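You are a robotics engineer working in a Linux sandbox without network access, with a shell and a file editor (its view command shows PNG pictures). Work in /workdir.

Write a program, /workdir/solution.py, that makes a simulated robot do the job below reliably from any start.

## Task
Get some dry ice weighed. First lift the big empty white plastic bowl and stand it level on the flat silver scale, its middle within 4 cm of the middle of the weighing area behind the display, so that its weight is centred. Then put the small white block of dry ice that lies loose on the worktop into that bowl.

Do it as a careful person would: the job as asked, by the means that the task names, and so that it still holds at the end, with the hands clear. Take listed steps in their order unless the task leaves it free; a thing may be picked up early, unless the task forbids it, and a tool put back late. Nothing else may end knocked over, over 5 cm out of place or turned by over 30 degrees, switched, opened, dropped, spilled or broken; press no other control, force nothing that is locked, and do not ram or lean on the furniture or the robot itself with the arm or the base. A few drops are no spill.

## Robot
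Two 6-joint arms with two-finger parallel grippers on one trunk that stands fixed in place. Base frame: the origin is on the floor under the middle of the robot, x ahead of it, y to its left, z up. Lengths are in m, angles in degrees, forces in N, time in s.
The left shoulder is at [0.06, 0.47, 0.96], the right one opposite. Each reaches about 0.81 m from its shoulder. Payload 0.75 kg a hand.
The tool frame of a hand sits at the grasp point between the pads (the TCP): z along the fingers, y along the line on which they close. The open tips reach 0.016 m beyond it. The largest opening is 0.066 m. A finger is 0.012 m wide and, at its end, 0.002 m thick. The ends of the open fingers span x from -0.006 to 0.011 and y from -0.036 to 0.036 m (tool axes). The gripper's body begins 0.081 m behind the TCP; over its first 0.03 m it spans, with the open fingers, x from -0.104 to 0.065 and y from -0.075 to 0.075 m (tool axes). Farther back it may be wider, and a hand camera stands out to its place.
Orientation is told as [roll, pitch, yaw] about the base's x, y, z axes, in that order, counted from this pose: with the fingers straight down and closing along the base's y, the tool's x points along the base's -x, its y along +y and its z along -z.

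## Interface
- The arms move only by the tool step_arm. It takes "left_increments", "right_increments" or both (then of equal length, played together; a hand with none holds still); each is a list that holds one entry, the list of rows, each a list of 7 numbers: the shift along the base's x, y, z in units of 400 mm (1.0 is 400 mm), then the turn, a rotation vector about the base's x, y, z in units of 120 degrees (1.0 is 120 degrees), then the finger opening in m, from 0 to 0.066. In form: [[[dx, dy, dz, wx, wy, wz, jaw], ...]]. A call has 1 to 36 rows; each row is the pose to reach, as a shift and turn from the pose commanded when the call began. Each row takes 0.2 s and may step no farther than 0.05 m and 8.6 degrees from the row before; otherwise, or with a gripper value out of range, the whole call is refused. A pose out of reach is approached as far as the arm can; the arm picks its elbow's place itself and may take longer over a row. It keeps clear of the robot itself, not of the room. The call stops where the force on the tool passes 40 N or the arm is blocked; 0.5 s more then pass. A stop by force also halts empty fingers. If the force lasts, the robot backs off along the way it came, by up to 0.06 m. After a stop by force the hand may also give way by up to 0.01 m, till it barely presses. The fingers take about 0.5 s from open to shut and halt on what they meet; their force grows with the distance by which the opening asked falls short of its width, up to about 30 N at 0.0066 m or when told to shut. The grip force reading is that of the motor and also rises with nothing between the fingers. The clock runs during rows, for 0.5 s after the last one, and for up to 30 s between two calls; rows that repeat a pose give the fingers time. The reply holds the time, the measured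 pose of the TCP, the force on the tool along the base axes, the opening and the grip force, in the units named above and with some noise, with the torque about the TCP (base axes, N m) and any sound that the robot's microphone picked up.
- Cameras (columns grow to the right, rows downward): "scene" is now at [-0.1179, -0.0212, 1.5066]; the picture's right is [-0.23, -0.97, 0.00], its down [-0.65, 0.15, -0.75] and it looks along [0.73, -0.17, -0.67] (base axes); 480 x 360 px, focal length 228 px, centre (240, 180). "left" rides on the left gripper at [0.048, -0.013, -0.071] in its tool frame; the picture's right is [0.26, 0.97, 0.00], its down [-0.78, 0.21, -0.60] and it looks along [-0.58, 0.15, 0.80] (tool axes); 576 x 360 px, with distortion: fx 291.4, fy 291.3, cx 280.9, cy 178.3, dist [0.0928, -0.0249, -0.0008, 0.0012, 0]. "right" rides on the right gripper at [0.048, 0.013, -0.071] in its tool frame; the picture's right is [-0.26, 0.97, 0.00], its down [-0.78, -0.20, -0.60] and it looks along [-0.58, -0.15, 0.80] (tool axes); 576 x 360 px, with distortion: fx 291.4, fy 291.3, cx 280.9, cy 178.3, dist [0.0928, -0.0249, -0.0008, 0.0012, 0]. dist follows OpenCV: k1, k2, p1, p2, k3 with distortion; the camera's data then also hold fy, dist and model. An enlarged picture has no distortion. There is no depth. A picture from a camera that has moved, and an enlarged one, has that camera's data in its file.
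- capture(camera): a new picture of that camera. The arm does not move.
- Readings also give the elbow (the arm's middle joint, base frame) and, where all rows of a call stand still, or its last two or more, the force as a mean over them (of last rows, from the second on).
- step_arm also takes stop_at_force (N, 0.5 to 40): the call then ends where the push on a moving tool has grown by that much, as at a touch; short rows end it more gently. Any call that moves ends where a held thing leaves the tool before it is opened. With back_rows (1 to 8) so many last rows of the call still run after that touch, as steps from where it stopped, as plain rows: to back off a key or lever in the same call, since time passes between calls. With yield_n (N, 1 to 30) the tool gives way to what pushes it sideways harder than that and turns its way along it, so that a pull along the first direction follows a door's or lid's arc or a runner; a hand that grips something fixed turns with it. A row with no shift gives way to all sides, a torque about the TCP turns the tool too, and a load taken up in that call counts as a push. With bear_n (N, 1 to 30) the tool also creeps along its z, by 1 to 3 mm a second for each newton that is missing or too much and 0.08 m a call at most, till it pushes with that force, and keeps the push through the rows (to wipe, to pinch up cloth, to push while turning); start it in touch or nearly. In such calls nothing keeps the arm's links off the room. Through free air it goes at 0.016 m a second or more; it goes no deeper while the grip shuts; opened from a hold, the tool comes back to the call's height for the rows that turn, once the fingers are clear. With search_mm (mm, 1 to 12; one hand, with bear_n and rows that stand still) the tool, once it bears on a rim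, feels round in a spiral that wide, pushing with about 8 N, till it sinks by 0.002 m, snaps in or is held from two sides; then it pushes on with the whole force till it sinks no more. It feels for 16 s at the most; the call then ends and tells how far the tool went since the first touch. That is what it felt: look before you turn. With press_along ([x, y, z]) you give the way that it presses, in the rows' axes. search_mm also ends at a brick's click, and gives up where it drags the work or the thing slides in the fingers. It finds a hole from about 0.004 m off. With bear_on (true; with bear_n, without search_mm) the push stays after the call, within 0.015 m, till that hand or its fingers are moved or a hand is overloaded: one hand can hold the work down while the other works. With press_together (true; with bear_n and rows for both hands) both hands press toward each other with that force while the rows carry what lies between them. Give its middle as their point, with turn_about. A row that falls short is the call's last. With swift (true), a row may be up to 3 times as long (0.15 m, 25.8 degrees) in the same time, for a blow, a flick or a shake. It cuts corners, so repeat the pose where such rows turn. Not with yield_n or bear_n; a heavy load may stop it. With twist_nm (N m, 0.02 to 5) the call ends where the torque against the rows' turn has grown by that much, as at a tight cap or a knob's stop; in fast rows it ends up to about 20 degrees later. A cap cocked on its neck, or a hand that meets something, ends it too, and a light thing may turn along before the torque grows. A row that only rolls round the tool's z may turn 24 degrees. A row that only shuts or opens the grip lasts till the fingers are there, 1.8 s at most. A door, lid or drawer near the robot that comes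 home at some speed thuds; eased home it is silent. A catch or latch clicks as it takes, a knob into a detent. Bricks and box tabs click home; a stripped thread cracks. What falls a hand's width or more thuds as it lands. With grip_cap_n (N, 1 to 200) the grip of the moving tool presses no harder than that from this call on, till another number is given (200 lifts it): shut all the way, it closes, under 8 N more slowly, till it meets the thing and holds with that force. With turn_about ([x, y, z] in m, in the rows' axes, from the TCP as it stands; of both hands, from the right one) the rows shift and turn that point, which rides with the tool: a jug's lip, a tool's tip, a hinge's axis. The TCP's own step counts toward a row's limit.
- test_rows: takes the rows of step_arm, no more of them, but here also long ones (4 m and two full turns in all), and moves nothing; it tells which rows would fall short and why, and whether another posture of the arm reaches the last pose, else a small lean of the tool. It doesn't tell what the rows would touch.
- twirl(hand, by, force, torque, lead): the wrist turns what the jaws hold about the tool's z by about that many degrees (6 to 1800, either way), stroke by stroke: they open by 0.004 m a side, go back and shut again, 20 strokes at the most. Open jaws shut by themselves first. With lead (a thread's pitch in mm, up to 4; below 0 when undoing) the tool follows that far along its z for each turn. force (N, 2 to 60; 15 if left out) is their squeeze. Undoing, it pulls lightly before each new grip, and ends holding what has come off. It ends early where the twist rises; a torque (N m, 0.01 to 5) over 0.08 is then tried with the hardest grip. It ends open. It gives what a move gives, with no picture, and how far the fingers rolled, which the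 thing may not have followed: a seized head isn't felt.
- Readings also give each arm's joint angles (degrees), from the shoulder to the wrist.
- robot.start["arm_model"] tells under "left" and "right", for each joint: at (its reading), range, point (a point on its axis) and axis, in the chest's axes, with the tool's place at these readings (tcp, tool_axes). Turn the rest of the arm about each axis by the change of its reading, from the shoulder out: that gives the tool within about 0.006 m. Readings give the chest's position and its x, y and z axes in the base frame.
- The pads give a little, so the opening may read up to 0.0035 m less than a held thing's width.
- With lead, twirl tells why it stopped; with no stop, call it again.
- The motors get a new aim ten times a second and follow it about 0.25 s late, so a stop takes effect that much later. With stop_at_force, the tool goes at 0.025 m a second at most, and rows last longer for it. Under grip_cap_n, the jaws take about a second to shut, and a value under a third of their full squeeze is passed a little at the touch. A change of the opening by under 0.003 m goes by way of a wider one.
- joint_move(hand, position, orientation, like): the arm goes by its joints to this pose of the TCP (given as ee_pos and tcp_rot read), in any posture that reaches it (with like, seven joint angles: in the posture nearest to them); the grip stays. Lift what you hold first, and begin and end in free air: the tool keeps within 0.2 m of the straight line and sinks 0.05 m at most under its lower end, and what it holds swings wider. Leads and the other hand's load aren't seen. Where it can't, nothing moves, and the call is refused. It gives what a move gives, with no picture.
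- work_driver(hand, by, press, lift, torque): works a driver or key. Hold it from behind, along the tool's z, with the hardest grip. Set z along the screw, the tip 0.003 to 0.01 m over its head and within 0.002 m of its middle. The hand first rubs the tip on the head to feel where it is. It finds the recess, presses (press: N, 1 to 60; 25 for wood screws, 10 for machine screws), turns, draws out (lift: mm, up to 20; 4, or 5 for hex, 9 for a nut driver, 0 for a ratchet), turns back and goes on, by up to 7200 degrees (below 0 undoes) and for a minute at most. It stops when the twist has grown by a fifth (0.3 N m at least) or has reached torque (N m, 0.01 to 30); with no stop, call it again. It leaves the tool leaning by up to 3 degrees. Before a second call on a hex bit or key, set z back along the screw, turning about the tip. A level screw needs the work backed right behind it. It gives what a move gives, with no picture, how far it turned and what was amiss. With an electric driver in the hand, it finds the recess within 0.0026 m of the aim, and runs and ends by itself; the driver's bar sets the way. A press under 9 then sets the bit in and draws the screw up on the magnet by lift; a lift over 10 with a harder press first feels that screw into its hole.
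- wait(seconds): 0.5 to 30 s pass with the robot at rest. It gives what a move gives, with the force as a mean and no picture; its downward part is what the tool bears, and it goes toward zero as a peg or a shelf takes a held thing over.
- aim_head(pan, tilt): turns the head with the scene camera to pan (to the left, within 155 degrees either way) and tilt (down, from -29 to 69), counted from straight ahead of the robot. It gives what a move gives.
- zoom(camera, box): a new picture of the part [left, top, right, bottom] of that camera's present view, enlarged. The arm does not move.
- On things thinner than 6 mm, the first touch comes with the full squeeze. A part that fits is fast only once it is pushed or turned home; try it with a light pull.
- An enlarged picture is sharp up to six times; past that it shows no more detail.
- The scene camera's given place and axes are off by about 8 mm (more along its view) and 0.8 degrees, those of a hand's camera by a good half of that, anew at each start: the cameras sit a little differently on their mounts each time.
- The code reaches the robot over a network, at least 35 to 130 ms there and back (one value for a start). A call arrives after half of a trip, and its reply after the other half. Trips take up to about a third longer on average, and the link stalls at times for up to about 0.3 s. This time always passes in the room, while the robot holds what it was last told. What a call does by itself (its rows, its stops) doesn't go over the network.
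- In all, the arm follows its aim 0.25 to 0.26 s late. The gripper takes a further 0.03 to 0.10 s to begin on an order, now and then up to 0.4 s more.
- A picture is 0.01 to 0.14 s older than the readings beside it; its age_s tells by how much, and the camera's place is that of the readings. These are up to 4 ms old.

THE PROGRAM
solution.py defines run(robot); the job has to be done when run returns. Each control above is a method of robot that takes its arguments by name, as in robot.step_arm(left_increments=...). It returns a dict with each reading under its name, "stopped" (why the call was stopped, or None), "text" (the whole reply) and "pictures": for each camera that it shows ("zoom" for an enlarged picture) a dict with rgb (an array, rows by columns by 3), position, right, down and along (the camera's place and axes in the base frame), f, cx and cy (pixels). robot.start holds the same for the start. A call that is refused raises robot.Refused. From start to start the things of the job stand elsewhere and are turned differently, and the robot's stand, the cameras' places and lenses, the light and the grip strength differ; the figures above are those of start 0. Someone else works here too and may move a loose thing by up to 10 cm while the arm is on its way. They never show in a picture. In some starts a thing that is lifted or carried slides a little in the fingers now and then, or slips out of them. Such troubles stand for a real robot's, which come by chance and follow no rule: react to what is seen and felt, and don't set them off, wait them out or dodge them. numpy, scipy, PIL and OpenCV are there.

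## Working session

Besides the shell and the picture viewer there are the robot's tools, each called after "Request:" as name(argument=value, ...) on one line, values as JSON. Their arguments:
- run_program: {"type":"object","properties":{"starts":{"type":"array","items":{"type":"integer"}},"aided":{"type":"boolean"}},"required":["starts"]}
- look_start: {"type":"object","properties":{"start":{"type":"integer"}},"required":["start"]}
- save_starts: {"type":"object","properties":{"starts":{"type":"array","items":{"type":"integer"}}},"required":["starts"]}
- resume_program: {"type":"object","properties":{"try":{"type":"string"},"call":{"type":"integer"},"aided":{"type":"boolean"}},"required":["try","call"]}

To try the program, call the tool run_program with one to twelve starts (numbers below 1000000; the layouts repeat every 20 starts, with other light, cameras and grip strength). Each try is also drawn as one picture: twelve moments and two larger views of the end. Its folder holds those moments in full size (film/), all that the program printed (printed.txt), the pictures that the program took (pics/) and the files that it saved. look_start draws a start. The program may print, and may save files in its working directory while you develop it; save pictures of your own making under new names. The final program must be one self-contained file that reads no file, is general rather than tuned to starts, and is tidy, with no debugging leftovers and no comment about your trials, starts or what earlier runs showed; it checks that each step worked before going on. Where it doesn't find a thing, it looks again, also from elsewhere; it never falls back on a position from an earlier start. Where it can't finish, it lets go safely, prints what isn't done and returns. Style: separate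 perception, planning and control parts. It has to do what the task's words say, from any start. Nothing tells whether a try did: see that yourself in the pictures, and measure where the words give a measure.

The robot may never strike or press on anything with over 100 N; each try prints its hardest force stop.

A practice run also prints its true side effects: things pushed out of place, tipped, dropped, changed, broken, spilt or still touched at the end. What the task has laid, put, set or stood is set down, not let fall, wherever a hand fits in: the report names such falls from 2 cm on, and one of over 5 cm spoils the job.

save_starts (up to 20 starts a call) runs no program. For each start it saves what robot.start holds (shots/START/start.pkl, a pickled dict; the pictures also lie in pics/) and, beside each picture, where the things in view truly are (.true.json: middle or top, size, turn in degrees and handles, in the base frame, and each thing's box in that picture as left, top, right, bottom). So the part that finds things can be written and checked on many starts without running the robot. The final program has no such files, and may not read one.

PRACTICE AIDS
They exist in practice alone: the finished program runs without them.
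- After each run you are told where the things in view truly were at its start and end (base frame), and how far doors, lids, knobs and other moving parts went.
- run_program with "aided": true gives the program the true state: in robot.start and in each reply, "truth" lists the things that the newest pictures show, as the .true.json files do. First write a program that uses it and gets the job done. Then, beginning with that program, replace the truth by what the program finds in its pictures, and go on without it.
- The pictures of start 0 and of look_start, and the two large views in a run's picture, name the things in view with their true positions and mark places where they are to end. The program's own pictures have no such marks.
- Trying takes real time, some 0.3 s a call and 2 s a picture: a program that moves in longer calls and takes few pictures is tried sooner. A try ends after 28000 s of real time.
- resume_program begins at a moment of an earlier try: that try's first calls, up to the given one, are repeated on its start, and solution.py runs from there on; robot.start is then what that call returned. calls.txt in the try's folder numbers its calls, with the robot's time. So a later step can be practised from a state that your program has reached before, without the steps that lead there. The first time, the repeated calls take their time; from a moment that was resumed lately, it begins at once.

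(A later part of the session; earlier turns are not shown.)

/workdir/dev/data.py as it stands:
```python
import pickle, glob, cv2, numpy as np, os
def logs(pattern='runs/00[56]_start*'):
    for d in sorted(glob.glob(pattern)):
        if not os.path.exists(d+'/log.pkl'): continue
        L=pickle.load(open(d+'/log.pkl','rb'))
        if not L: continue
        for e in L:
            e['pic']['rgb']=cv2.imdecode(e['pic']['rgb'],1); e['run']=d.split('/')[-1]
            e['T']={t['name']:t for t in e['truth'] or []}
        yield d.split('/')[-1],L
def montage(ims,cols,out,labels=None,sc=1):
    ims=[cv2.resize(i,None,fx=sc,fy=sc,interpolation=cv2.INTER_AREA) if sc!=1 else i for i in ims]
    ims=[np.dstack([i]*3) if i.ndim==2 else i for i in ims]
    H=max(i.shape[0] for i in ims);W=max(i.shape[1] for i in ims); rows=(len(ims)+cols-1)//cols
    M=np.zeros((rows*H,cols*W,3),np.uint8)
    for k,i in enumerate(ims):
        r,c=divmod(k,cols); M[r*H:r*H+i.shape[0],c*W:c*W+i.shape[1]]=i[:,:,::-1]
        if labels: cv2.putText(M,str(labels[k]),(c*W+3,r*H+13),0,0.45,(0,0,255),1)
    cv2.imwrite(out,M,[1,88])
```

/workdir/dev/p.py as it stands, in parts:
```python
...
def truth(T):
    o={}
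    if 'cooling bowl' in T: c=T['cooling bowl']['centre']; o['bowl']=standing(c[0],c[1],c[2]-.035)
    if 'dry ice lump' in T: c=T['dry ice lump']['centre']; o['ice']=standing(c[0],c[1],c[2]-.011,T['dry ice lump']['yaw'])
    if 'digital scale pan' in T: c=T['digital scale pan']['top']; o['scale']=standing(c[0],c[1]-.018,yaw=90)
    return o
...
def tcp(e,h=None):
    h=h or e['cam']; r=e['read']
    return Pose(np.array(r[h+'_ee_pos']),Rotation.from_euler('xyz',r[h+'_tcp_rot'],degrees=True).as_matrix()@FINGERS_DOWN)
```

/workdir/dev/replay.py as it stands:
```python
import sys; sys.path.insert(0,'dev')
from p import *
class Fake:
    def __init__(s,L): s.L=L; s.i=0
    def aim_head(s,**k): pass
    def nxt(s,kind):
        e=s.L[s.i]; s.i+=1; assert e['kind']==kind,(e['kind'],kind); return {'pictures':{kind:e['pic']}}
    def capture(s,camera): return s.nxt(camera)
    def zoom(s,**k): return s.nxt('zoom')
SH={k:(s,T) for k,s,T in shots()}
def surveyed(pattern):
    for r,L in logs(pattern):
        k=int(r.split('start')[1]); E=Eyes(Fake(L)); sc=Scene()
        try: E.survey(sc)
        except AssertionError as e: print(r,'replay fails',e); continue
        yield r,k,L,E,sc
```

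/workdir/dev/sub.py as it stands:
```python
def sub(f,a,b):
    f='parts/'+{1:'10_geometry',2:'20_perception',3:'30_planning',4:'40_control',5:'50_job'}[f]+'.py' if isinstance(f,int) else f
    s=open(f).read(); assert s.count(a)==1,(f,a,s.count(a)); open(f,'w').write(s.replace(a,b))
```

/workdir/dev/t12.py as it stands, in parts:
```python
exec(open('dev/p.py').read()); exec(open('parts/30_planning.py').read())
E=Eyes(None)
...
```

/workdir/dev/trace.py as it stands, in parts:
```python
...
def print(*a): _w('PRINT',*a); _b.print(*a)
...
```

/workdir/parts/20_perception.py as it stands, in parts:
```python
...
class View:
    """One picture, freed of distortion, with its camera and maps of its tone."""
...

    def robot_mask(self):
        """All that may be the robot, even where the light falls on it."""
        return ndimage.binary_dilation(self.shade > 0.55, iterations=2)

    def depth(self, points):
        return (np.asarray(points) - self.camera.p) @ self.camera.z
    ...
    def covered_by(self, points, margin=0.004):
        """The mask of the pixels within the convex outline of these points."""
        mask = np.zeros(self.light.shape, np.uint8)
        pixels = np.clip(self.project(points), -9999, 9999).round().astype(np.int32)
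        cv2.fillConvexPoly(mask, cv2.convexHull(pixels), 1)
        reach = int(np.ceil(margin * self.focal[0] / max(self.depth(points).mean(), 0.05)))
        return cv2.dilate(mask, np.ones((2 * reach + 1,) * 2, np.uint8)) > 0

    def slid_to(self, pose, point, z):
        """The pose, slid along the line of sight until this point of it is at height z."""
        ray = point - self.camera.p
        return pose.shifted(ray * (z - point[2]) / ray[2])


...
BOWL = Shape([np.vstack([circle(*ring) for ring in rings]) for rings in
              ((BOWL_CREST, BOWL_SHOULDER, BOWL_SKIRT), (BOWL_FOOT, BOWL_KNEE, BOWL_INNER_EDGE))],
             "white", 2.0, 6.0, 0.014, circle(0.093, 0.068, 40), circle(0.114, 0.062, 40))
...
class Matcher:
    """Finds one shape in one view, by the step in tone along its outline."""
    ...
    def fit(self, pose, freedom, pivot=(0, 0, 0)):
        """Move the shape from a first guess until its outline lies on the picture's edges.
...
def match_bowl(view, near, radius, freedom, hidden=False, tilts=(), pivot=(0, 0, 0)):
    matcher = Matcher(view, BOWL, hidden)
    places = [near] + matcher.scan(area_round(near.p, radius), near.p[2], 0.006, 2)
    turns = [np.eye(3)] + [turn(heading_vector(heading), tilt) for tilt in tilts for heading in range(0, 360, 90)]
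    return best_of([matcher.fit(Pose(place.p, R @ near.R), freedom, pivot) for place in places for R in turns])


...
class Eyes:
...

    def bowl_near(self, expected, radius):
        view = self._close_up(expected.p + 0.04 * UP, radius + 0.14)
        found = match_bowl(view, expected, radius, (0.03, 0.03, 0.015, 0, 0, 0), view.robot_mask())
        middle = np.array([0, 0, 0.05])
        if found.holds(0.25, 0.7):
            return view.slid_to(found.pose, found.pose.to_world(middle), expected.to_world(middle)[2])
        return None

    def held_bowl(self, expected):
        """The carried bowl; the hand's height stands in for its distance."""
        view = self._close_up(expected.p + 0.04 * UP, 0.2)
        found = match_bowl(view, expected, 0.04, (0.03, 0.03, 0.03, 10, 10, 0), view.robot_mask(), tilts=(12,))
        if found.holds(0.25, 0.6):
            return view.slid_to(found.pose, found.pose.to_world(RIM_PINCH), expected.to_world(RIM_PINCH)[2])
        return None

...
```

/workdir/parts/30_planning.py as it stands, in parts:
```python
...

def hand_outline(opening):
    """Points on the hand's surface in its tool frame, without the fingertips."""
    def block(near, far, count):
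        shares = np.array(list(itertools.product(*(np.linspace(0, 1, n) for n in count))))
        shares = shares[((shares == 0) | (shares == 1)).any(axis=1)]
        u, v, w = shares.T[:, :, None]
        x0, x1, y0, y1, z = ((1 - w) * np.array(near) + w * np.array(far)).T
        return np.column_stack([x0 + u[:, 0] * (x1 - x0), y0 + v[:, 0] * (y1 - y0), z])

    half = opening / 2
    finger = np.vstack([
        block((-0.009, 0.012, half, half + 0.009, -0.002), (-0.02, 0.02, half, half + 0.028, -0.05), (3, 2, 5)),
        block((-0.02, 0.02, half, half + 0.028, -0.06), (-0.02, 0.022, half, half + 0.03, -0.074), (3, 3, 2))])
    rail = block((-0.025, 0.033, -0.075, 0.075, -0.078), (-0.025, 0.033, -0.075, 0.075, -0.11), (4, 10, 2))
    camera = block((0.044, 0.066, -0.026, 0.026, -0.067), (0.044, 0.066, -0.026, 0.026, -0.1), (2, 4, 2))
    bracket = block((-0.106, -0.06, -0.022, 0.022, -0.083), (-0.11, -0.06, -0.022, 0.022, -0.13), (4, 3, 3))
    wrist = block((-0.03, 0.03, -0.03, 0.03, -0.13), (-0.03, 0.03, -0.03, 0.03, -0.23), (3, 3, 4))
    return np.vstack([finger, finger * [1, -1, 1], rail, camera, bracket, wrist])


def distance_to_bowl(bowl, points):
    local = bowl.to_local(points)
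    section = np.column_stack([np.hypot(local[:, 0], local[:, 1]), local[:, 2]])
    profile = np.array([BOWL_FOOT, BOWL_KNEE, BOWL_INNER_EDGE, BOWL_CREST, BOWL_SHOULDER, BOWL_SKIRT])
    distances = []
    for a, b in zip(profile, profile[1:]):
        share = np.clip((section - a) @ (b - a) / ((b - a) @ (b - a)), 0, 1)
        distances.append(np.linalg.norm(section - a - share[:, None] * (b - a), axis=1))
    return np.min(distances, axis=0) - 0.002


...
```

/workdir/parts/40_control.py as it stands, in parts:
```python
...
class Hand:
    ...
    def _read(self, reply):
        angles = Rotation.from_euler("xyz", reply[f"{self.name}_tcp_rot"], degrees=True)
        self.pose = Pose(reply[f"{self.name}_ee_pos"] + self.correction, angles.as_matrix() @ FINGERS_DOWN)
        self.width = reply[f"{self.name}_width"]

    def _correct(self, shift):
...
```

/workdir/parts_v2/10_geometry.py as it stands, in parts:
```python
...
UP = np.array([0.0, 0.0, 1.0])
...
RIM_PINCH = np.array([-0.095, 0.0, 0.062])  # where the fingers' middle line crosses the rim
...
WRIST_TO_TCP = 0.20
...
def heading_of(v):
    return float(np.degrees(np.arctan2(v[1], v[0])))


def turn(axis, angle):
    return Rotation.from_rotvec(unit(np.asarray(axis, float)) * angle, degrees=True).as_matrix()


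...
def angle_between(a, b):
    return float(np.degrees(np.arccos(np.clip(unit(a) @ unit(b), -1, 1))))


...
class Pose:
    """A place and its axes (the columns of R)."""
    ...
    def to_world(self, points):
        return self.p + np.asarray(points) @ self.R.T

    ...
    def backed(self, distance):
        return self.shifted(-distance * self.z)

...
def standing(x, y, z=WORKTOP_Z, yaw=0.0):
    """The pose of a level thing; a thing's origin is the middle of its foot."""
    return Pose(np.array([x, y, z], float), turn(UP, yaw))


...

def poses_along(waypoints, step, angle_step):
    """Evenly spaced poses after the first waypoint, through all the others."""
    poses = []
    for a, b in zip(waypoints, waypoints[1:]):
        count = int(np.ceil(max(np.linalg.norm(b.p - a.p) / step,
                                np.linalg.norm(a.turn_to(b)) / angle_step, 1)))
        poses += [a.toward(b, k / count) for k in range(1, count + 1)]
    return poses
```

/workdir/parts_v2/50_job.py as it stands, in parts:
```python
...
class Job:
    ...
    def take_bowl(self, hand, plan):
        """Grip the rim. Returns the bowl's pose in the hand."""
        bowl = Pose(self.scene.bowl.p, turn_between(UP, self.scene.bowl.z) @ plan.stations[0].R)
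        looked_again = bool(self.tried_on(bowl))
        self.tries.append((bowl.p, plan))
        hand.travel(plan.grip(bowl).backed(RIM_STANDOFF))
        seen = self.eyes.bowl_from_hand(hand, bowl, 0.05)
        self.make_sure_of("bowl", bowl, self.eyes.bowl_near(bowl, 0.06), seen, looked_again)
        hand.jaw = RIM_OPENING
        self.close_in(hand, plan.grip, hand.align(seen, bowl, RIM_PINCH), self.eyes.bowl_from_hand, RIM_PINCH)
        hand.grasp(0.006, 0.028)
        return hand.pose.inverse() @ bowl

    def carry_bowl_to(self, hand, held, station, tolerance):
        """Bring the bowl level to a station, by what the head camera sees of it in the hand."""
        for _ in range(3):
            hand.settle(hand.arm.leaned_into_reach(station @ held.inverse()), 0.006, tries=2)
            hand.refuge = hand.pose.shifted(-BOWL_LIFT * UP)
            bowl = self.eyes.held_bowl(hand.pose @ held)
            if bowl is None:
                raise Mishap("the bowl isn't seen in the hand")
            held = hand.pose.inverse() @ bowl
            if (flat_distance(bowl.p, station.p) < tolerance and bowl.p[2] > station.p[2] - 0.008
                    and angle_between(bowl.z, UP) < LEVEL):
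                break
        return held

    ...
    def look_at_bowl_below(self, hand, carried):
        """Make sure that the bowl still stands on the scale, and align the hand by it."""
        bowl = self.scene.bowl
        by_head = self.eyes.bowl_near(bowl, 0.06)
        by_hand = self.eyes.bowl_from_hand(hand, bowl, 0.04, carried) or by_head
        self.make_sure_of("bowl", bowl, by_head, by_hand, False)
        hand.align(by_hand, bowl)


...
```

View /tmp/b.jpg

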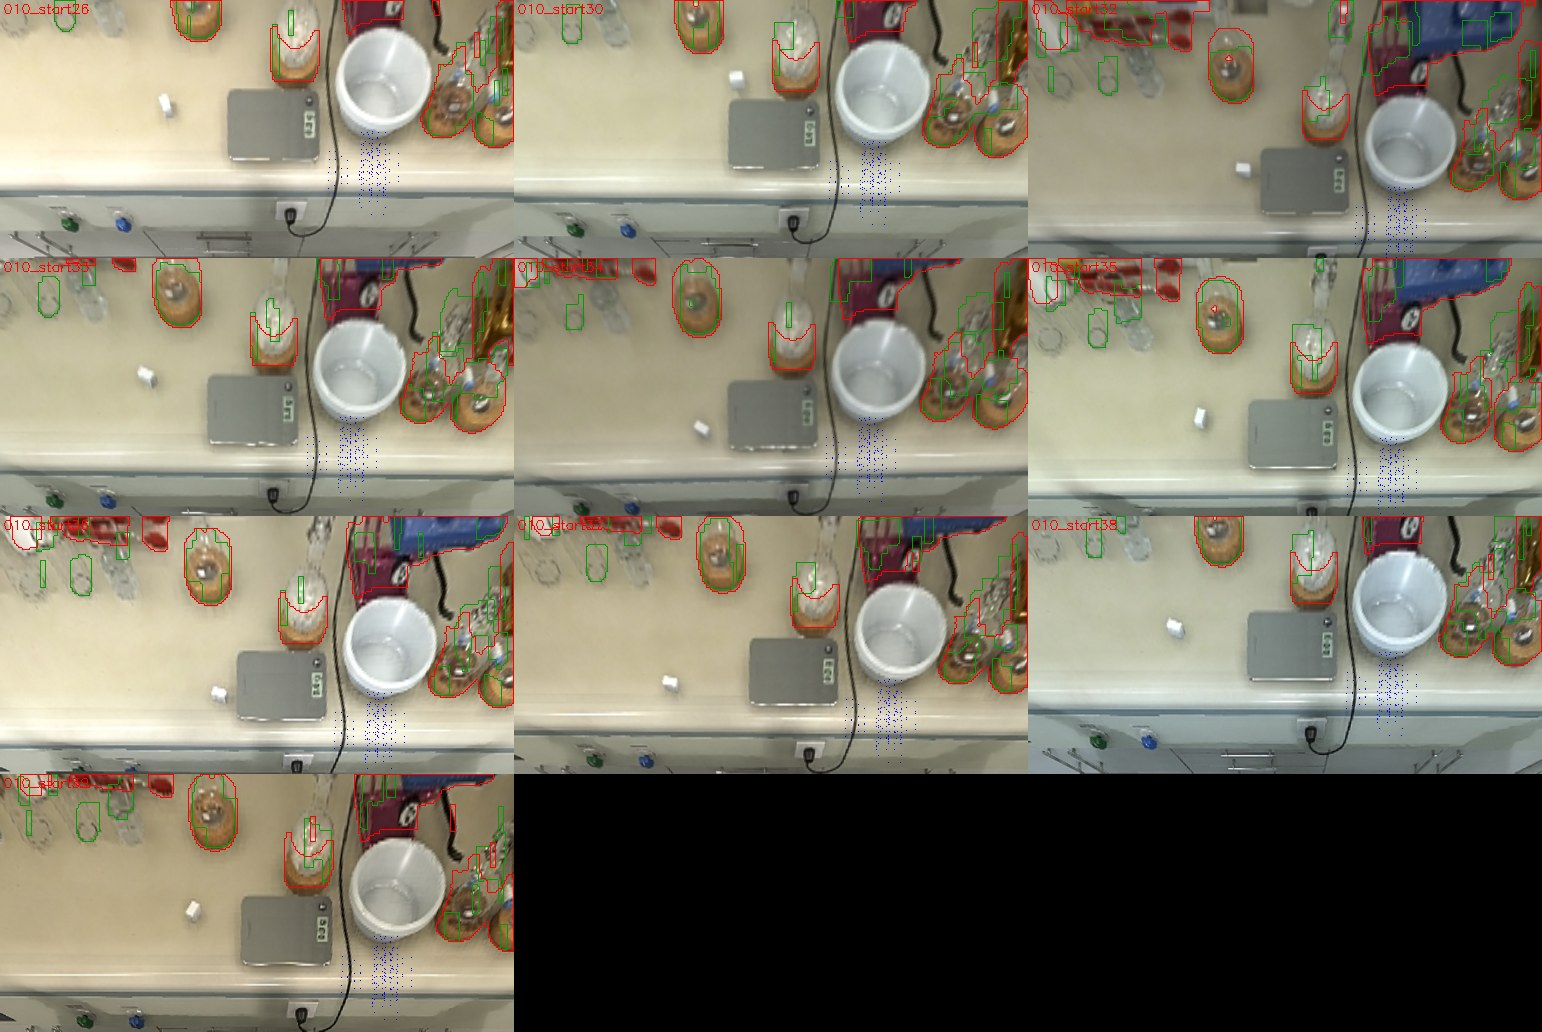

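```bash
cd /workdir && grep -E "held_bowl|match_bowl|bowl_near|PRINT" runs/010_start32/trace.txt | cut -c1-150 | head -70; grep -h -A1 -E "pic .* held_bowl" runs/010_start*/trace.txt | grep match_bowl | awk '{print $(NF-2),$NF}' | sort -n | head -12 | tr '\n' ';'; grep -h -A1 -E "pic .* held_bowl" runs/010_start*/trace.txt | grep match_bowl | awk '{print $NF,$(NF-2)}' | sort -n | head -12| tr '\n' ';'
```

```text
   match_bowl S(P([403, -268, 887] yaw -0 tilt 0.3) seen 1.00 sup 0.99)
   match_bowl S(P([409, -292, 897] yaw 15 tilt 1.2) seen 0.48 sup 1.00)
11 pic 6 zoom bowl_near
   match_bowl S(P([396, -267, 892] yaw 15 tilt 0.0) seen 0.24 sup 1.00)
   bowl_near None
PRINT Looking again, since the bowl isn't where it was.
   match_bowl S(P([403, -268, 887] yaw 0 tilt 0.3) seen 1.00 sup 0.99)
   match_bowl S(P([411, -294, 901] yaw 0 tilt 1.2) seen 0.46 sup 0.98)
21 pic 13 zoom bowl_near
   match_bowl S(P([396, -267, 892] yaw 0 tilt 0.0) seen 0.24 sup 1.00)
   bowl_near None
   match_bowl S(P([391, -261, 900] yaw 0 tilt 1.1) seen 0.46 sup 0.94)
28 pic 15 zoom held_bowl
   match_bowl S(P([404, -270, 930] yaw -1 tilt 2.0) seen 0.32 sup 1.00)
   held_bowl P([395, -265, 941] yaw -1 tilt 2.0)
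31 pic 16 zoom held_bowl
   match_bowl S(P([355, -234, 932] yaw 8 tilt 1.3) seen 0.24 sup 1.00)
   held_bowl None
PRINT Looking again, since the bowl isn't seen in the hand.
   match_bowl S(P([364, -233, 890] yaw 0 tilt 3.2) seen 1.00 sup 1.00)
   match_bowl S(P([365, -246, 900] yaw 45 tilt 3.5) seen 0.47 sup 1.00)
47 pic 23 zoom bowl_near
   match_bowl S(P([364, -234, 888] yaw 45 tilt 0.0) seen 0.44 sup 0.98)
   bowl_near P([354, -229, 900] yaw 45 tilt 0.0)
   match_bowl S(P([353, -223, 903] yaw 45 tilt 4.6) seen 0.47 sup 0.85)
54 pic 25 zoom held_bowl
   match_bowl S(P([347, -229, 941] yaw 45 tilt 4.4) seen 0.52 sup 0.91)
   held_bowl P([353, -233, 935] yaw 45 tilt 4.4)
57 pic 26 zoom held_bowl
   match_bowl S(P([357, -227, 939] yaw 45 tilt 2.1) seen 0.58 sup 0.90)
   held_bowl P([354, -225, 942] yaw 45 tilt 2.1)
59 pic 27 zoom held_bowl
   match_bowl S(P([321, -202, 947] yaw 44 tilt 5.4) seen 0.69 sup 0.76)
   held_bowl P([329, -208, 937] yaw 44 tilt 5.4)
61 pic 28 zoom held_bowl
   match_bowl S(P([329, -195, 944] yaw 45 tilt 2.3) seen 0.61 sup 0.69)
   held_bowl P([328, -194, 945] yaw 45 tilt 2.3)
63 pic 29 zoom held_bowl
   match_bowl S(P([329, -176, 925] yaw 45 tilt 6.3) seen 0.44 sup 0.91)
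   held_bowl P([315, -168, 944] yaw 45 tilt 6.3)
65 pic 30 zoom held_bowl
   match_bowl S(P([311, -177, 933] yaw 45 tilt 4.7) seen 0.52 sup 0.79)
   held_bowl P([307, -174, 939] yaw 45 tilt 4.7)
67 pic 31 zoom held_bowl
   match_bowl S(P([320, -178, 928] yaw 44 tilt 3.4) seen 0.30 sup 1.00)
   held_bowl P([312, -173, 939] yaw 44 tilt 3.4)
69 pic 32 zoom held_bowl
   match_bowl S(P([327, -137, 917] yaw 47 tilt 2.1) seen 0.55 sup 0.95)
   held_bowl P([313, -129, 937] yaw 47 tilt 2.1)
71 pic 33 zoom held_bowl
   match_bowl S(P([318, -84, 926] yaw 45 tilt 1.8) seen 0.53 sup 0.98)
   held_bowl P([309, -80, 939] yaw 45 tilt 1.8)
73 pic 34 zoom held_bowl
   match_bowl S(P([321, -36, 924] yaw 45 tilt 0.6) seen 0.54 sup 1.00)
   held_bowl P([311, -33, 938] yaw 45 tilt 0.6)
75 pic 35 zoom held_bowl
   match_bowl S(P([342, -12, 915] yaw 46 tilt 1.8) seen 0.63 sup 0.98)
   held_bowl P([326, -9, 937] yaw 46 tilt 1.8)
   match_bowl S(P([331, -17, 908] yaw -1 tilt 1.2) seen 1.00 sup 0.99)
96 pic 43 zoom bowl_near
   match_bowl S(P([334, -17, 906] yaw 0 tilt 0.0) seen 0.48 sup 1.00)
   bowl_near P([323, -16, 919] yaw 0 tilt 0.0)
   match_bowl S(P([332, -26, 920] yaw -0 tilt 0.2) seen 0.23 sup 0.96)
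   match_bowl S(P([331, -17, 908] yaw -0 tilt 1.2) seen 1.00 sup 0.99)
PRINT Done: the bowl stands centred on the scale, with the dry ice in it.
0.24 1.00);0.27 1.00);0.28 0.96);0.29 0.96);0.30 0.75);0.30 0.99);0.30 1.00);0.30 1.00);0.30 1.00);0.30 1.00);0.30 1.00);0.31 0.75);0.63) 0.49;0.69) 0.61;0.70) 0.38;0.70) 0.44;0.70) 0.64;0.73) 0.47;0.75) 0.30;0.75) 0.31;0.75) 0.44;0.76) 0.69;0.79) 0.52;0.80) 0.42;
```

```bash
cd /workdir && cat > dev/t24.py <<'EOF'
from replay import *
L=next(logs('runs/010_start32'))[1]
ims=[];lab=[]
for i in (6,15,16,25,27,28,29,30,31):
    e=L[i]; v=View(e['pic']); im=e['pic']['rgb'].copy(); m=v.robot_mask().astype(np.uint8); cv2.drawContours(im,cv2.findContours(m,1,1)[0],-1,(255,0,0),1); ims.append(im); lab.append(i)
montage(ims,3,'/tmp/a.jpg',lab,1)
EOF
python dev/t24.py
```

```text
(no output)
```

View /tmp/a.jpg

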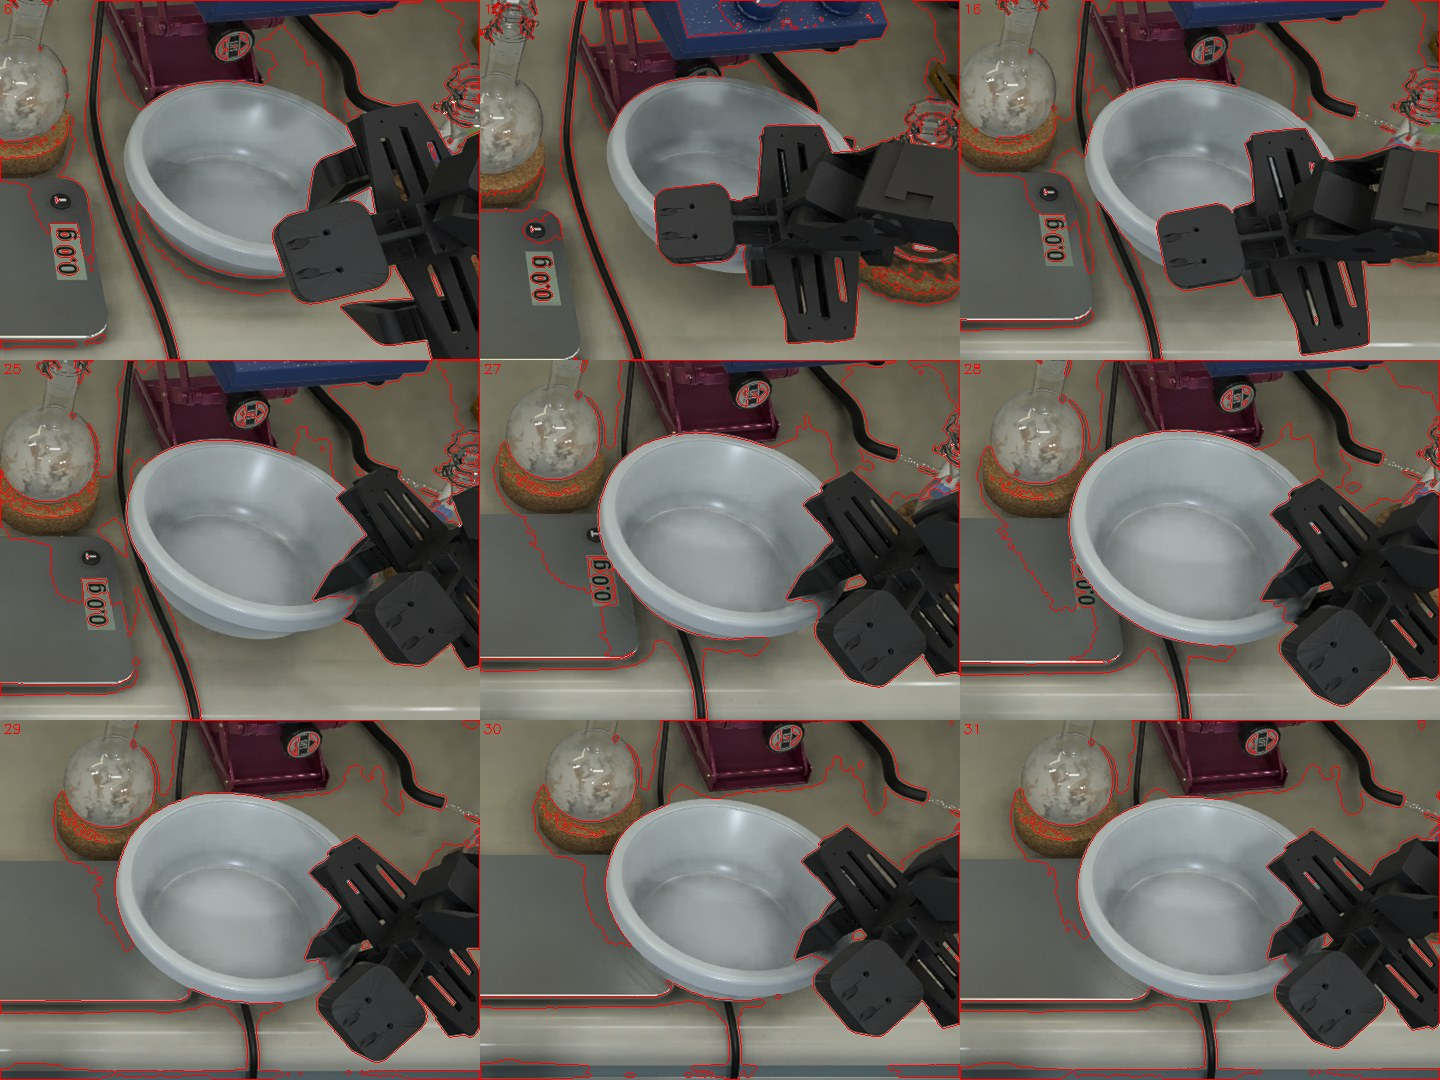

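```bash
cd /workdir && cat > /tmp/e4.py <<'EOF'
import sys,re; sys.path.insert(0,'dev')
from sub import sub
s=open('parts/30_planning.py').read()
a=s.index('def hand_outline'); b=s.index('def distance_to_bowl')
block=s[a:b]; open('parts/30_planning.py','w').write(s[:a]+s[b:])
sub(1,'def poses_along(',block+'def poses_along(')
sub(2,'''    def robot_mask(self):
        """All that may be the robot, even where the light falls on it."""
        return ndimage.binary_dilation(self.shade > 0.55, iterations=2)

''','')
sub(2,'''    def slid_to(self, pose, point, z):''','''    def covered_by_arm(self, hand):
        """What is dim and near the arm's place in the picture; the light may fall on parts of it."""
        palm = hand.pose.to_world(hand_outline(hand.width))
        forearm = np.array([hand.pose.backed(WRIST_TO_TCP).p, hand.elbow])
        near = self.covered_by(palm, 0.025) | self.covered_by(forearm, 0.07)
        return near & ndimage.binary_dilation(self.shade > 0.55, iterations=2)

    def slid_to(self, pose, point, z):''')
sub(2,'''    def bowl_near(self, expected, radius):''','''    def bowl_near(self, hand, expected, radius):''')
sub(2,"(0.03, 0.03, 0.015, 0, 0, 0), view.robot_mask())","(0.03, 0.03, 0.015, 0, 0, 0), view.covered_by_arm(hand))")
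sub(2,"    def held_bowl(self, expected):","    def held_bowl(self, hand, expected):")
sub(2,'''        found = match_bowl(view, expected, 0.04, (0.03, 0.03, 0.03, 10, 10, 0), view.robot_mask(), tilts=(12,))
''','''        found = match_bowl(view, expected, 0.04, (0.03, 0.03, 0.03, 10, 10, 0), view.covered_by_arm(hand), (12,))
''')
sub(4,'''        self.width = reply[f"{self.name}_width"]''','''        self.width = reply[f"{self.name}_width"]
        self.elbow = np.array(reply[f"{self.name}_elbow"])''')
sub(5,"self.eyes.bowl_near(bowl, 0.06), seen","self.eyes.bowl_near(hand, bowl, 0.06), seen")
sub(5,"by_head = self.eyes.bowl_near(bowl, 0.06)","by_head = self.eyes.bowl_near(hand, bowl, 0.06)")
sub(5,"self.eyes.held_bowl(hand.pose @ held)","self.eyes.held_bowl(hand, hand.pose @ held)")
EOF
python /tmp/e4.py; cat > dev/t25.py <<'EOF'
from replay import *
from types import SimpleNamespace as NS
import re
def hand_of(e,h):
    return NS(pose=tcp(e,h),width=e['read'][h+'_width'],elbow=np.array(e['read'][h+'_elbow']))
rng=np.random.default_rng(0)
for r,L in logs('runs/00[567]_start*'):
    out=[];tl=[];ss=[]
    for e in L:
        if e['tag']!='held_bowl' or 'cooling bowl' not in e['T']: continue
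        h='right' if e['read']['right_width']<.04 else 'left'; H=hand_of(e,h); v=View(e['pic']); t=truth(e['T'])['bowl']
        exp=standing(*t.p,heading_of(t.p-H.pose.p))
        f=match_bowl(v,exp,.04,(.03,.03,.03,10,10,0),v.covered_by_arm(H),(12,))
        b=v.slid_to(f.pose,f.pose.to_world([0,0,.035]),t.p[2]+.035)
        out.append((b.to_world([0,0,.035])-t.p)[:2]*1000); tl.append((angle_between(b.z,UP),e['T']['cooling bowl']['tilt'])); ss.append((f.seen,f.support))
    if out: print(r,'err sd',np.std(out,0),'tilt est/true',' '.join(f'{a:.1f}/{b:.1f}' for a,b in tl),'min seen %.2f sup %.2f'%tuple(np.min(ss,0)))
EOF
python dev/t25.py
```

```text
(no output)
```

```bash
cd /workdir && python - <<'EOF'
import sys; sys.path.insert(0,'dev')
from p import *
import collections
for r,L in logs('runs/00[1-7]_start*'):
    print(r,dict(collections.Counter((e['tag'],e['kind'],bool(e['T'])) for e in L)))
EOF
```

```text
005_start0 {('overview', 'scene', True): 1, ('tile', 'zoom', True): 2, ('zbowl', 'zoom', True): 1, ('zscale', 'zoom', True): 1, ('zice', 'zoom', True): 1, ('bowl_pre', 'right', True): 1, ('bowl_mid', 'right', True): 1, ('bowl_at', 'right', True): 1, ('carry0', 'right', True): 1, ('carry0', 'zoom', True): 1, ('carry3', 'right', True): 1, ('carry3', 'zoom', True): 1, ('carry6', 'right', True): 1, ('carry6', 'zoom', True): 1, ('open', 'right', True): 1, ('placed', 'scene', True): 1, ('placed', 'zoom', True): 1, ('ice_pre', 'left', True): 1, ('ice_mid', 'left', True): 1, ('ice_at', 'left', True): 1, ('ice_lift', 'left', True): 1, ('ice_over', 'left', True): 1, ('ice_open', 'left', True): 1, ('end', 'scene', True): 1, ('end', 'zoom', True): 1}
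005_start11 {('overview', 'scene', True): 1, ('tile', 'zoom', True): 2, ('zbowl', 'zoom', True): 1, ('zscale', 'zoom', True): 1, ('zice', 'zoom', True): 1, ('bowl_pre', 'left', True): 1, ('bowl_mid', 'left', True): 1, ('bowl_at', 'left', True): 1, ('carry0', 'left', True): 1, ('carry0', 'zoom', True): 1, ('carry3', 'left', True): 1, ('carry3', 'zoom', True): 1, ('carry6', 'left', True): 1, ('carry6', 'zoom', True): 1, ('open', 'left', True): 1, ('placed', 'scene', True): 1, ('placed', 'zoom', True): 1, ('ice_pre', 'left', True): 1, ('ice_mid', 'left', True): 1, ('ice_at', 'left', True): 1, ('ice_lift', 'left', True): 1, ('ice_over', 'left', True): 1, ('ice_open', 'left', True): 1, ('end', 'scene', True): 1, ('end', 'zoom', True): 1}
005_start6 {('overview', 'scene', True): 1, ('tile', 'zoom', True): 2, ('zbowl', 'zoom', True): 1, ('zscale', 'zoom', True): 1, ('zice', 'zoom', True): 1, ('bowl_pre', 'right', True): 1, ('bowl_mid', 'right', True): 1, ('bowl_at', 'right', True): 1, ('carry0', 'right', True): 1, ('carry0', 'zoom', True): 1, ('carry3', 'right', True): 1, ('carry3', 'zoom', True): 1, ('carry6', 'right', True): 1, ('carry6', 'zoom', True): 1, ('open', 'right', True): 1, ('placed', 'scene', True): 1, ('placed', 'zoom', True): 1, ('ice_pre', 'left', True): 1, ('ice_mid', 'left', True): 1, ('ice_at', 'left', True): 1, ('ice_lift', 'left', True): 1, ('ice_over', 'left', True): 1, ('ice_open', 'left', True): 1, ('end', 'scene', True): 1, ('end', 'zoom', True): 1}
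006_start1 {('overview', 'scene', True): 1, ('tile', 'zoom', True): 2, ('zbowl', 'zoom', True): 1, ('zscale', 'zoom', True): 1, ('zice', 'zoom', True): 1, ('bowl_pre', 'right', True): 1, ('bowl_mid', 'right', True): 1, ('bowl_at', 'right', True): 1, ('carry0', 'right', True): 1, ('carry0', 'zoom', True): 1, ('carry3', 'right', True): 1, ('carry3', 'zoom', True): 1, ('carry6', 'right', True): 1, ('carry6', 'zoom', True): 1, ('open', 'right', True): 1, ('placed', 'scene', True): 1, ('placed', 'zoom', True): 1, ('ice_pre', 'left', True): 1, ('ice_mid', 'left', True): 1, ('ice_at', 'left', True): 1, ('ice_lift', 'left', True): 1, ('ice_over', 'left', True): 1, ('ice_open', 'left', True): 1, ('end', 'scene', True): 1, ('end', 'zoom', True): 1}
006_start10 {('overview', 'scene', True): 1, ('tile', 'zoom', True): 2, ('zbowl', 'zoom', True): 1, ('zscale', 'zoom', True): 1, ('zice', 'zoom', True): 1, ('bowl_pre', 'right', True): 1, ('bowl_mid', 'right', True): 1, ('bowl_at', 'right', True): 1, ('carry0', 'right', True): 1, ('carry0', 'zoom', True): 1, ('carry3', 'right', True): 1, ('carry3', 'zoom', True): 1, ('carry6', 'right', True): 1, ('carry6', 'zoom', True): 1, ('open', 'right', True): 1, ('placed', 'scene', True): 1, ('placed', 'zoom', True): 1, ('ice_pre', 'left', True): 1, ('ice_mid', 'left', True): 1, ('ice_at', 'left', True): 1, ('ice_lift', 'left', True): 1, ('ice_over', 'left', True): 1, ('ice_open', 'left', True): 1, ('end', 'scene', True): 1, ('end', 'zoom', True): 1}
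006_start12 {('overview', 'scene', True): 1, ('tile', 'zoom', True): 2, ('zbowl', 'zoom', True): 1, ('zscale', 'zoom', True): 1, ('zice', 'zoom', True): 1, ('bowl_pre', 'right', True): 1, ('bowl_mid', 'right', True): 1, ('bowl_at', 'right', True): 1, ('carry0', 'right', True): 1, ('carry0', 'zoom', True): 1, ('carry3', 'right', True): 1, ('carry3', 'zoom', True): 1, ('carry6', 'right', True): 1, ('carry6', 'zoom', True): 1, ('open', 'right', True): 1, ('placed', 'scene', True): 1, ('placed', 'zoom', True): 1, ('ice_pre', 'left', True): 1, ('ice_mid', 'left', True): 1, ('ice_at', 'left', True): 1, ('ice_lift', 'left', True): 1, ('ice_over', 'left', True): 1, ('ice_open', 'left', True): 1, ('end', 'scene', True): 1, ('end', 'zoom', True): 1}
006_start16 {('overview', 'scene', True): 1, ('tile', 'zoom', True): 2, ('zbowl', 'zoom', True): 1, ('zscale', 'zoom', True): 1, ('zice', 'zoom', True): 1, ('bowl_pre', 'right', True): 1, ('bowl_mid', 'right', True): 1, ('bowl_at', 'right', True): 1, ('carry0', 'right', True): 1, ('carry0', 'zoom', True): 1, ('carry3', 'right', True): 1, ('carry3', 'zoom', True): 1, ('carry6', 'right', True): 1, ('carry6', 'zoom', True): 1, ('open', 'right', True): 1, ('placed', 'scene', True): 1, ('placed', 'zoom', True): 1, ('ice_pre', 'left', True): 1, ('ice_mid', 'left', True): 1, ('ice_at', 'left', True): 1, ('ice_lift', 'left', True): 1, ('ice_over', 'left', True): 1, ('ice_open', 'left', True): 1, ('end', 'scene', True): 1, ('end', 'zoom', True): 1}
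006_start2 {('overview', 'scene', True): 1, ('tile', 'zoom', True): 2, ('zbowl', 'zoom', True): 1, ('zscale', 'zoom', True): 1, ('zice', 'zoom', True): 1, ('bowl_pre', 'right', True): 1, ('bowl_mid', 'right', True): 1, ('bowl_at', 'right', True): 1, ('carry0', 'right', True): 1, ('carry0', 'zoom', True): 1, ('carry3', 'right', True): 1, ('carry3', 'zoom', True): 1, ('carry6', 'right', True): 1, ('carry6', 'zoom', True): 1, ('open', 'right', True): 1, ('placed', 'scene', True): 1, ('placed', 'zoom', True): 1, ('ice_pre', 'left', True): 1, ('ice_mid', 'left', True): 1, ('ice_at', 'left', True): 1, ('ice_lift', 'left', True): 1, ('ice_over', 'left', True): 1, ('ice_open', 'left', True): 1, ('end', 'scene', True): 1, ('end', 'zoom', True): 1}
006_start3 {('overview', 'scene', True): 1, ('tile', 'zoom', True): 2, ('zbowl', 'zoom', True): 1, ('zscale', 'zoom', True): 1, ('zice', 'zoom', True): 1, ('bowl_pre', 'right', True): 1, ('bowl_mid', 'right', True): 1, ('bowl_at', 'right', True): 1, ('carry0', 'right', True): 1, ('carry0', 'zoom', True): 1, ('carry3', 'right', True): 1, ('carry3', 'zoom', True): 1, ('carry6', 'right', True): 1, ('carry6', 'zoom', True): 1, ('open', 'right', True): 1, ('placed', 'scene', True): 1, ('placed', 'zoom', True): 1, ('ice_pre', 'left', True): 1, ('ice_mid', 'left', True): 1, ('ice_at', 'left', True): 1, ('ice_lift', 'left', True): 1, ('ice_over', 'left', True): 1, ('ice_open', 'left', True): 1, ('end', 'scene', True): 1, ('end', 'zoom', True): 1}
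006_start5 {('overview', 'scene', True): 1, ('tile', 'zoom', True): 2, ('zbowl', 'zoom', True): 1, ('zscale', 'zoom', True): 1, ('zice', 'zoom', True): 1, ('bowl_pre', 'right', True): 1, ('bowl_mid', 'right', True): 1, ('bowl_at', 'right', True): 1, ('carry0', 'right', True): 1, ('carry0', 'zoom', True): 1, ('carry3', 'right', True): 1, ('carry3', 'zoom', True): 1, ('carry6', 'right', True): 1, ('carry6', 'zoom', True): 1, ('open', 'right', True): 1, ('placed', 'scene', True): 1, ('placed', 'zoom', True): 1, ('ice_pre', 'left', True): 1, ('ice_mid', 'left', True): 1, ('ice_at', 'left', True): 1, ('ice_lift', 'left', True): 1, ('ice_over', 'left', True): 1, ('ice_open', 'left', True): 1, ('end', 'scene', True): 1, ('end', 'zoom', True): 1}
006_start8 {('overview', 'scene', True): 1, ('tile', 'zoom', True): 2, ('zbowl', 'zoom', True): 1, ('zscale', 'zoom', True): 1, ('zice', 'zoom', True): 1, ('bowl_pre', 'right', True): 1, ('bowl_mid', 'right', True): 1, ('bowl_at', 'right', True): 1, ('carry0', 'right', True): 1, ('carry0', 'zoom', True): 1, ('carry3', 'right', True): 1, ('carry3', 'zoom', True): 1, ('carry6', 'right', True): 1, ('carry6', 'zoom', True): 1, ('open', 'right', True): 1, ('placed', 'scene', True): 1, ('placed', 'zoom', True): 1, ('ice_pre', 'left', True): 1, ('ice_mid', 'left', True): 1, ('ice_at', 'left', True): 1, ('ice_lift', 'left', True): 1, ('ice_over', 'left', True): 1, ('ice_open', 'left', True): 1, ('end', 'scene', True): 1, ('end', 'zoom', True): 1}
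```

```bash
cd /workdir && sed -i "s/if e\['tag'\]!='held_bowl' or/if not e['tag'].startswith('carry') or e['kind']!='zoom' or/" dev/t25.py && cat >> dev/t25.py <<'EOF'
for r,L in logs('runs/010_start*'):
    tr=open('runs/'+r+'/trace.txt').read(); o=[]
    for m in re.finditer(r'pic (\d+) zoom held_bowl\n   match_bowl S\(P\(\[(.*?)\] yaw (\S+) tilt (\S+)\) seen (\S+) sup (\S+)\)',tr):
        e=L[int(m[1])]; h='right' if e['read']['right_width']<.04 else 'left'; H=hand_of(e,h); v=View(e['pic'])
        exp=standing(*np.array(eval(m[2]))/1000,float(m[3]))
        f=match_bowl(v,exp,.04,(.03,.03,.03,10,10,0),v.covered_by_arm(H),(12,))
        o.append(f"{m[4]}>{angle_between(f.pose.z,UP):.1f}({f.seen:.2f},{f.support:.2f})")
    print(r[-2:],' '.join(o))
EOF
python dev/t25.py
```

```text
005_start0 err sd [1.4 0.6] tilt est/true 4.2/3.0 5.3/5.0 6.4/5.0 min seen 0.51 sup 0.98
005_start11 err sd [1.5 1. ] tilt est/true 2.1/5.0 5.6/5.0 5.4/5.0 min seen 0.49 sup 0.86
005_start6 err sd [3.6 0.5] tilt est/true 6.4/5.0 2.9/5.0 5.0/5.0 min seen 0.38 sup 0.99
006_start1 err sd [2.  0.3] tilt est/true 8.9/8.0 7.9/8.0 8.1/9.0 min seen 0.52 sup 0.99
006_start10 err sd [2.  1.8] tilt est/true 4.4/5.0 5.6/7.0 5.8/6.0 min seen 0.51 sup 1.00
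006_start12 err sd [0.7 1.2] tilt est/true 7.6/7.0 6.9/7.0 5.9/7.0 min seen 0.54 sup 0.98
006_start16 err sd [1.6 2.1] tilt est/true 6.3/6.0 5.4/5.0 4.8/6.0 min seen 0.51 sup 0.98
006_start2 err sd [10.1  3.6] tilt est/true 4.0/2.0 4.8/4.0 2.8/7.0 min seen 0.53 sup 0.98
006_start3 err sd [1.8 1.2] tilt est/true 11.2/11.0 11.9/12.0 11.1/12.0 min seen 0.57 sup 0.98
006_start5 err sd [1.5 2. ] tilt est/true 6.2/5.0 6.2/6.0 6.3/6.0 min seen 0.51 sup 1.00
006_start8 err sd [1.9 2.6] tilt est/true 5.0/5.0 5.7/7.0 5.4/7.0 min seen 0.50 sup 0.98
21 3.7>3.8(0.55,0.98) 2.6>1.4(0.54,1.00) 4.3>3.4(0.58,1.00) 2.8>5.0(0.66,1.00) 4.0>4.4(0.66,0.96) 1.3>1.9(0.61,0.87) 0.3>2.7(0.60,0.97) 1.6>3.1(0.62,0.97) 1.3>2.6(0.67,0.96)
26 7.4>9.5(0.57,1.00) 3.8>2.3(0.60,1.00) 12.7>3.4(0.54,0.91) 8.9>8.9(0.61,1.00) 10.2>1.1(0.49,1.00) 5.0>10.2(0.60,1.00) 4.4>5.5(0.56,0.98) 6.0>9.2(0.59,1.00) 5.2>5.5(0.58,0.98) 7.2>4.0(0.57,0.98) 8.8>9.4(0.58,1.00) 1.1>0.8(0.59,0.94) 1.7>4.9(0.54,0.96) 0.4>1.2(0.52,0.93)
30 4.1>5.6(0.51,1.00) 4.0>2.6(0.50,1.00) 1.5>1.4(0.45,1.00) 12.3>0.1(0.39,0.99) 10.9>11.4(0.60,1.00) 8.7>2.3(0.43,1.00) 9.9>9.3(0.66,1.00) 8.2>3.6(0.51,0.98) 7.2>7.3(0.65,1.00) 2.8>0.6(0.61,0.98) 2.3>2.7(0.60,1.00) 4.1>0.7(0.64,0.95) 3.5>4.0(0.63,0.95) 1.5>3.0(0.66,0.99)
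32 2.0>2.4(0.53,0.98) 1.3>1.0(0.53,1.00) 4.4>3.7(0.75,1.00) 2.1>6.0(0.75,1.00) 5.4>3.5(0.76,1.00) 2.3>7.1(0.77,1.00) 6.3>5.4(0.75,1.00) 4.7>0.6(0.75,1.00) 3.4>3.4(0.73,1.00) 2.1>1.2(0.68,1.00) 1.8>2.1(0.63,0.98) 0.6>1.2(0.58,0.98) 1.8>1.9(0.67,0.99)
33 3.2>6.6(0.54,0.98) 2.5>3.4(0.54,1.00) 3.3>4.2(0.55,1.00) 5.9>6.0(0.65,1.00) 1.2>1.6(0.61,1.00) 1.0>2.7(0.62,0.99) 1.6>1.2(0.66,0.99) 1.1>0.9(0.67,0.99)
34 2.5>2.9(0.75,1.00) 1.8>0.5(0.74,1.00) 0.6>1.9(0.71,0.99) 4.6>5.5(0.68,0.88) 3.2>1.3(0.70,0.87) 3.6>4.0(0.74,0.96) 2.6>2.5(0.70,0.95) 1.3>1.1(0.67,0.98)
35 5.1>7.8(0.56,1.00) 0.7>4.7(0.58,0.95) 4.1>7.1(0.60,1.00) 2.1>4.2(0.58,1.00) 1.9>1.0(0.65,0.98) 2.7>3.0(0.68,1.00) 1.5>0.8(0.62,1.00) 2.0>2.6(0.57,1.00) 0.9>1.0(0.64,1.00)
36 2.2>2.4(0.52,1.00) 0.2>4.3(0.63,1.00) 1.0>3.9(0.60,0.98) 4.2>4.4(0.65,0.97) 2.4>1.4(0.67,0.94) 0.6>0.5(0.62,0.98) 2.2>2.9(0.63,0.99) 1.8>3.3(0.67,0.99)
37 0.6>1.7(0.52,1.00) 2.6>2.2(0.58,1.00) 3.4>4.9(0.62,0.98) 4.2>4.3(0.65,1.00) 1.4>1.9(0.69,0.97) 1.0>1.6(0.68,0.96) 2.4>3.0(0.66,0.98) 0.8>0.7(0.67,0.97)
38 3.8>1.5(0.52,1.00) 3.1>5.6(0.53,1.00) 7.4>2.6(0.50,0.97) 11.6>10.1(0.64,1.00) 11.3>3.3(0.50,0.98) 8.2>8.1(0.62,1.00) 1.4>0.7(0.51,0.87) 2.6>2.5(0.54,0.96) 0.8>0.2(0.57,0.99) 0.9>0.9(0.58,1.00)
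39 3.7>2.4(0.52,1.00) 19.5>8.6(0.50,0.95) 8.3>13.3(0.63,0.99) 4.8>5.5(0.55,1.00) 1.7>2.2(0.57,1.00) 4.7>4.6(0.68,1.00) 1.2>0.4(0.69,1.00) 1.2>1.9(0.69,1.00) 0.2>0.3(0.59,1.00) 2.3>0.2(0.61,0.99) 0.5>1.8(0.59,0.97)
```

```bash
cd /workdir && cat > dev/t26.py <<'EOF'
from replay import *
from types import SimpleNamespace as NS
def hand_of(e,h): return NS(pose=tcp(e,h),width=e['read'][h+'_width'],elbow=np.array(e['read'][h+'_elbow']))
D=[]
for r,L in logs('runs/00[56]_start*'):
    e=[e for e in L if e['tag']=='zbowl'][0]; v=View(e['pic']); t0=truth(e['T'])['bowl']
    f=match_bowl(v,t0,.03,(.03,.03,.03,10,10,0)).pose; s=v.slid_to(f,f.to_world([0,0,.05]),.95); corr=s.p-f.p; off=s.p-t0.p
    for e in L:
        if not e['tag'].startswith('carry') or e['kind']!='zoom': continue
        h='right' if e['read']['right_width']<.04 else 'left'; H=hand_of(e,h); t=truth(e['T'])['bowl']; tilt=e['T']['cooling bowl']['tilt']
        R=turn(UP,heading_of(t.p-H.pose.p))@turn([0,1,0],tilt); tp=Pose(t.p+[0,0,.035]-R@[0,0,.035]+off,R)
        D.append((e,H,tp,corr))
rng=np.random.default_rng(0)
for name,usec,fr in(('loose',0,(.03,.03,.03,10,10,0)),('loose c',1,(.03,.03,.03,10,10,0)),('8mm',0,(.008,.008,.008,8,8,0)),('8mm c',1,(.008,.008,.008,8,8,0)),('4mm c',1,(.004,.004,.004,8,8,0)),('2mm c',1,(.002,.002,.002,8,8,0)),('2mm 3 c',1,(.002,.002,.002,3,3,0))):
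    er=[];et=[];sup=[];rng=np.random.default_rng(0)
    for e,H,tp,corr in D:
        v=View(e['pic'],corr*usec); R=turn(UP,heading_of(tp.R[:,0])); exp=Pose(tp.to_world(RIM_PINCH)-R@RIM_PINCH+rng.normal(0,.003,3),R)
        f=Matcher(v,BOWL,v.covered_by_arm(H)).fit(exp,fr,RIM_PINCH); b=v.slid_to(f.pose,f.pose.to_world(RIM_PINCH),exp.to_world(RIM_PINCH)[2])
        er.append((b.p-tp.p)*1000); et.append((angle_between(b.z,UP)-angle_between(tp.z,UP),angle_between(b.z,tp.z))); sup.append(f.support)
    et=np.array(et); print(name,'pos rms',np.sqrt(np.mean(np.square(er),0)),'tilt mag rms %.1f max %.1f; dir rms %.1f max %.1f; min sup %.2f'%(np.sqrt((et[:,0]**2).mean()),abs(et[:,0]).max(),np.sqrt((et[:,1]**2).mean()),et[:,1].max(),min(sup)))
EOF
python dev/t26.py
```

```text
loose pos rms [11.3  7.9 21.8] tilt mag rms 1.0 max 3.2; dir rms 12.7 max 23.7; min sup 0.93
loose c pos rms [11.   7.9 22.2] tilt mag rms 0.7 max 1.7; dir rms 12.9 max 23.6; min sup 0.33
8mm pos rms [ 8.6  6.1 15.9] tilt mag rms 3.9 max 11.5; dir rms 9.3 max 14.9; min sup 0.56
8mm c pos rms [ 7.7  5.8 16.6] tilt mag rms 3.8 max 11.5; dir rms 9.7 max 15.1; min sup 0.26
4mm c pos rms [ 4.6  3.9 10. ] tilt mag rms 3.7 max 8.4; dir rms 6.4 max 10.2; min sup 0.32
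2mm c pos rms [5.6 3.6 8.5] tilt mag rms 3.5 max 7.4; dir rms 5.6 max 10.8; min sup 0.28
2mm 3 c pos rms [5.  3.3 8.8] tilt mag rms 4.1 max 8.4; dir rms 5.2 max 9.0; min sup 0.27
```

```bash
cd /workdir && sed -i "s/turn(\[0,1,0\],tilt)/turn([0,1,0],-tilt)/" dev/t26.py && python dev/t26.py
```

```text
loose pos rms [4.9 3.2 3.8] tilt mag rms 1.0 max 3.8; dir rms 2.9 max 10.1; min sup 0.92
loose c pos rms [4.1 1.8 3.7] tilt mag rms 1.0 max 3.9; dir rms 2.9 max 10.0; min sup 0.96
8mm pos rms [4.1 3.5 3.5] tilt mag rms 1.3 max 4.4; dir rms 3.0 max 9.5; min sup 0.87
8mm c pos rms [4.1 1.9 3.5] tilt mag rms 1.0 max 3.8; dir rms 2.8 max 10.0; min sup 0.96
4mm c pos rms [3.9 1.9 3.2] tilt mag rms 1.1 max 3.9; dir rms 2.9 max 10.0; min sup 0.95
2mm c pos rms [3.8 2.  3.1] tilt mag rms 1.4 max 3.9; dir rms 3.2 max 10.1; min sup 0.92
2mm 3 c pos rms [3.9 1.9 3. ] tilt mag rms 1.4 max 4.1; dir rms 3.0 max 9.9; min sup 0.92
```

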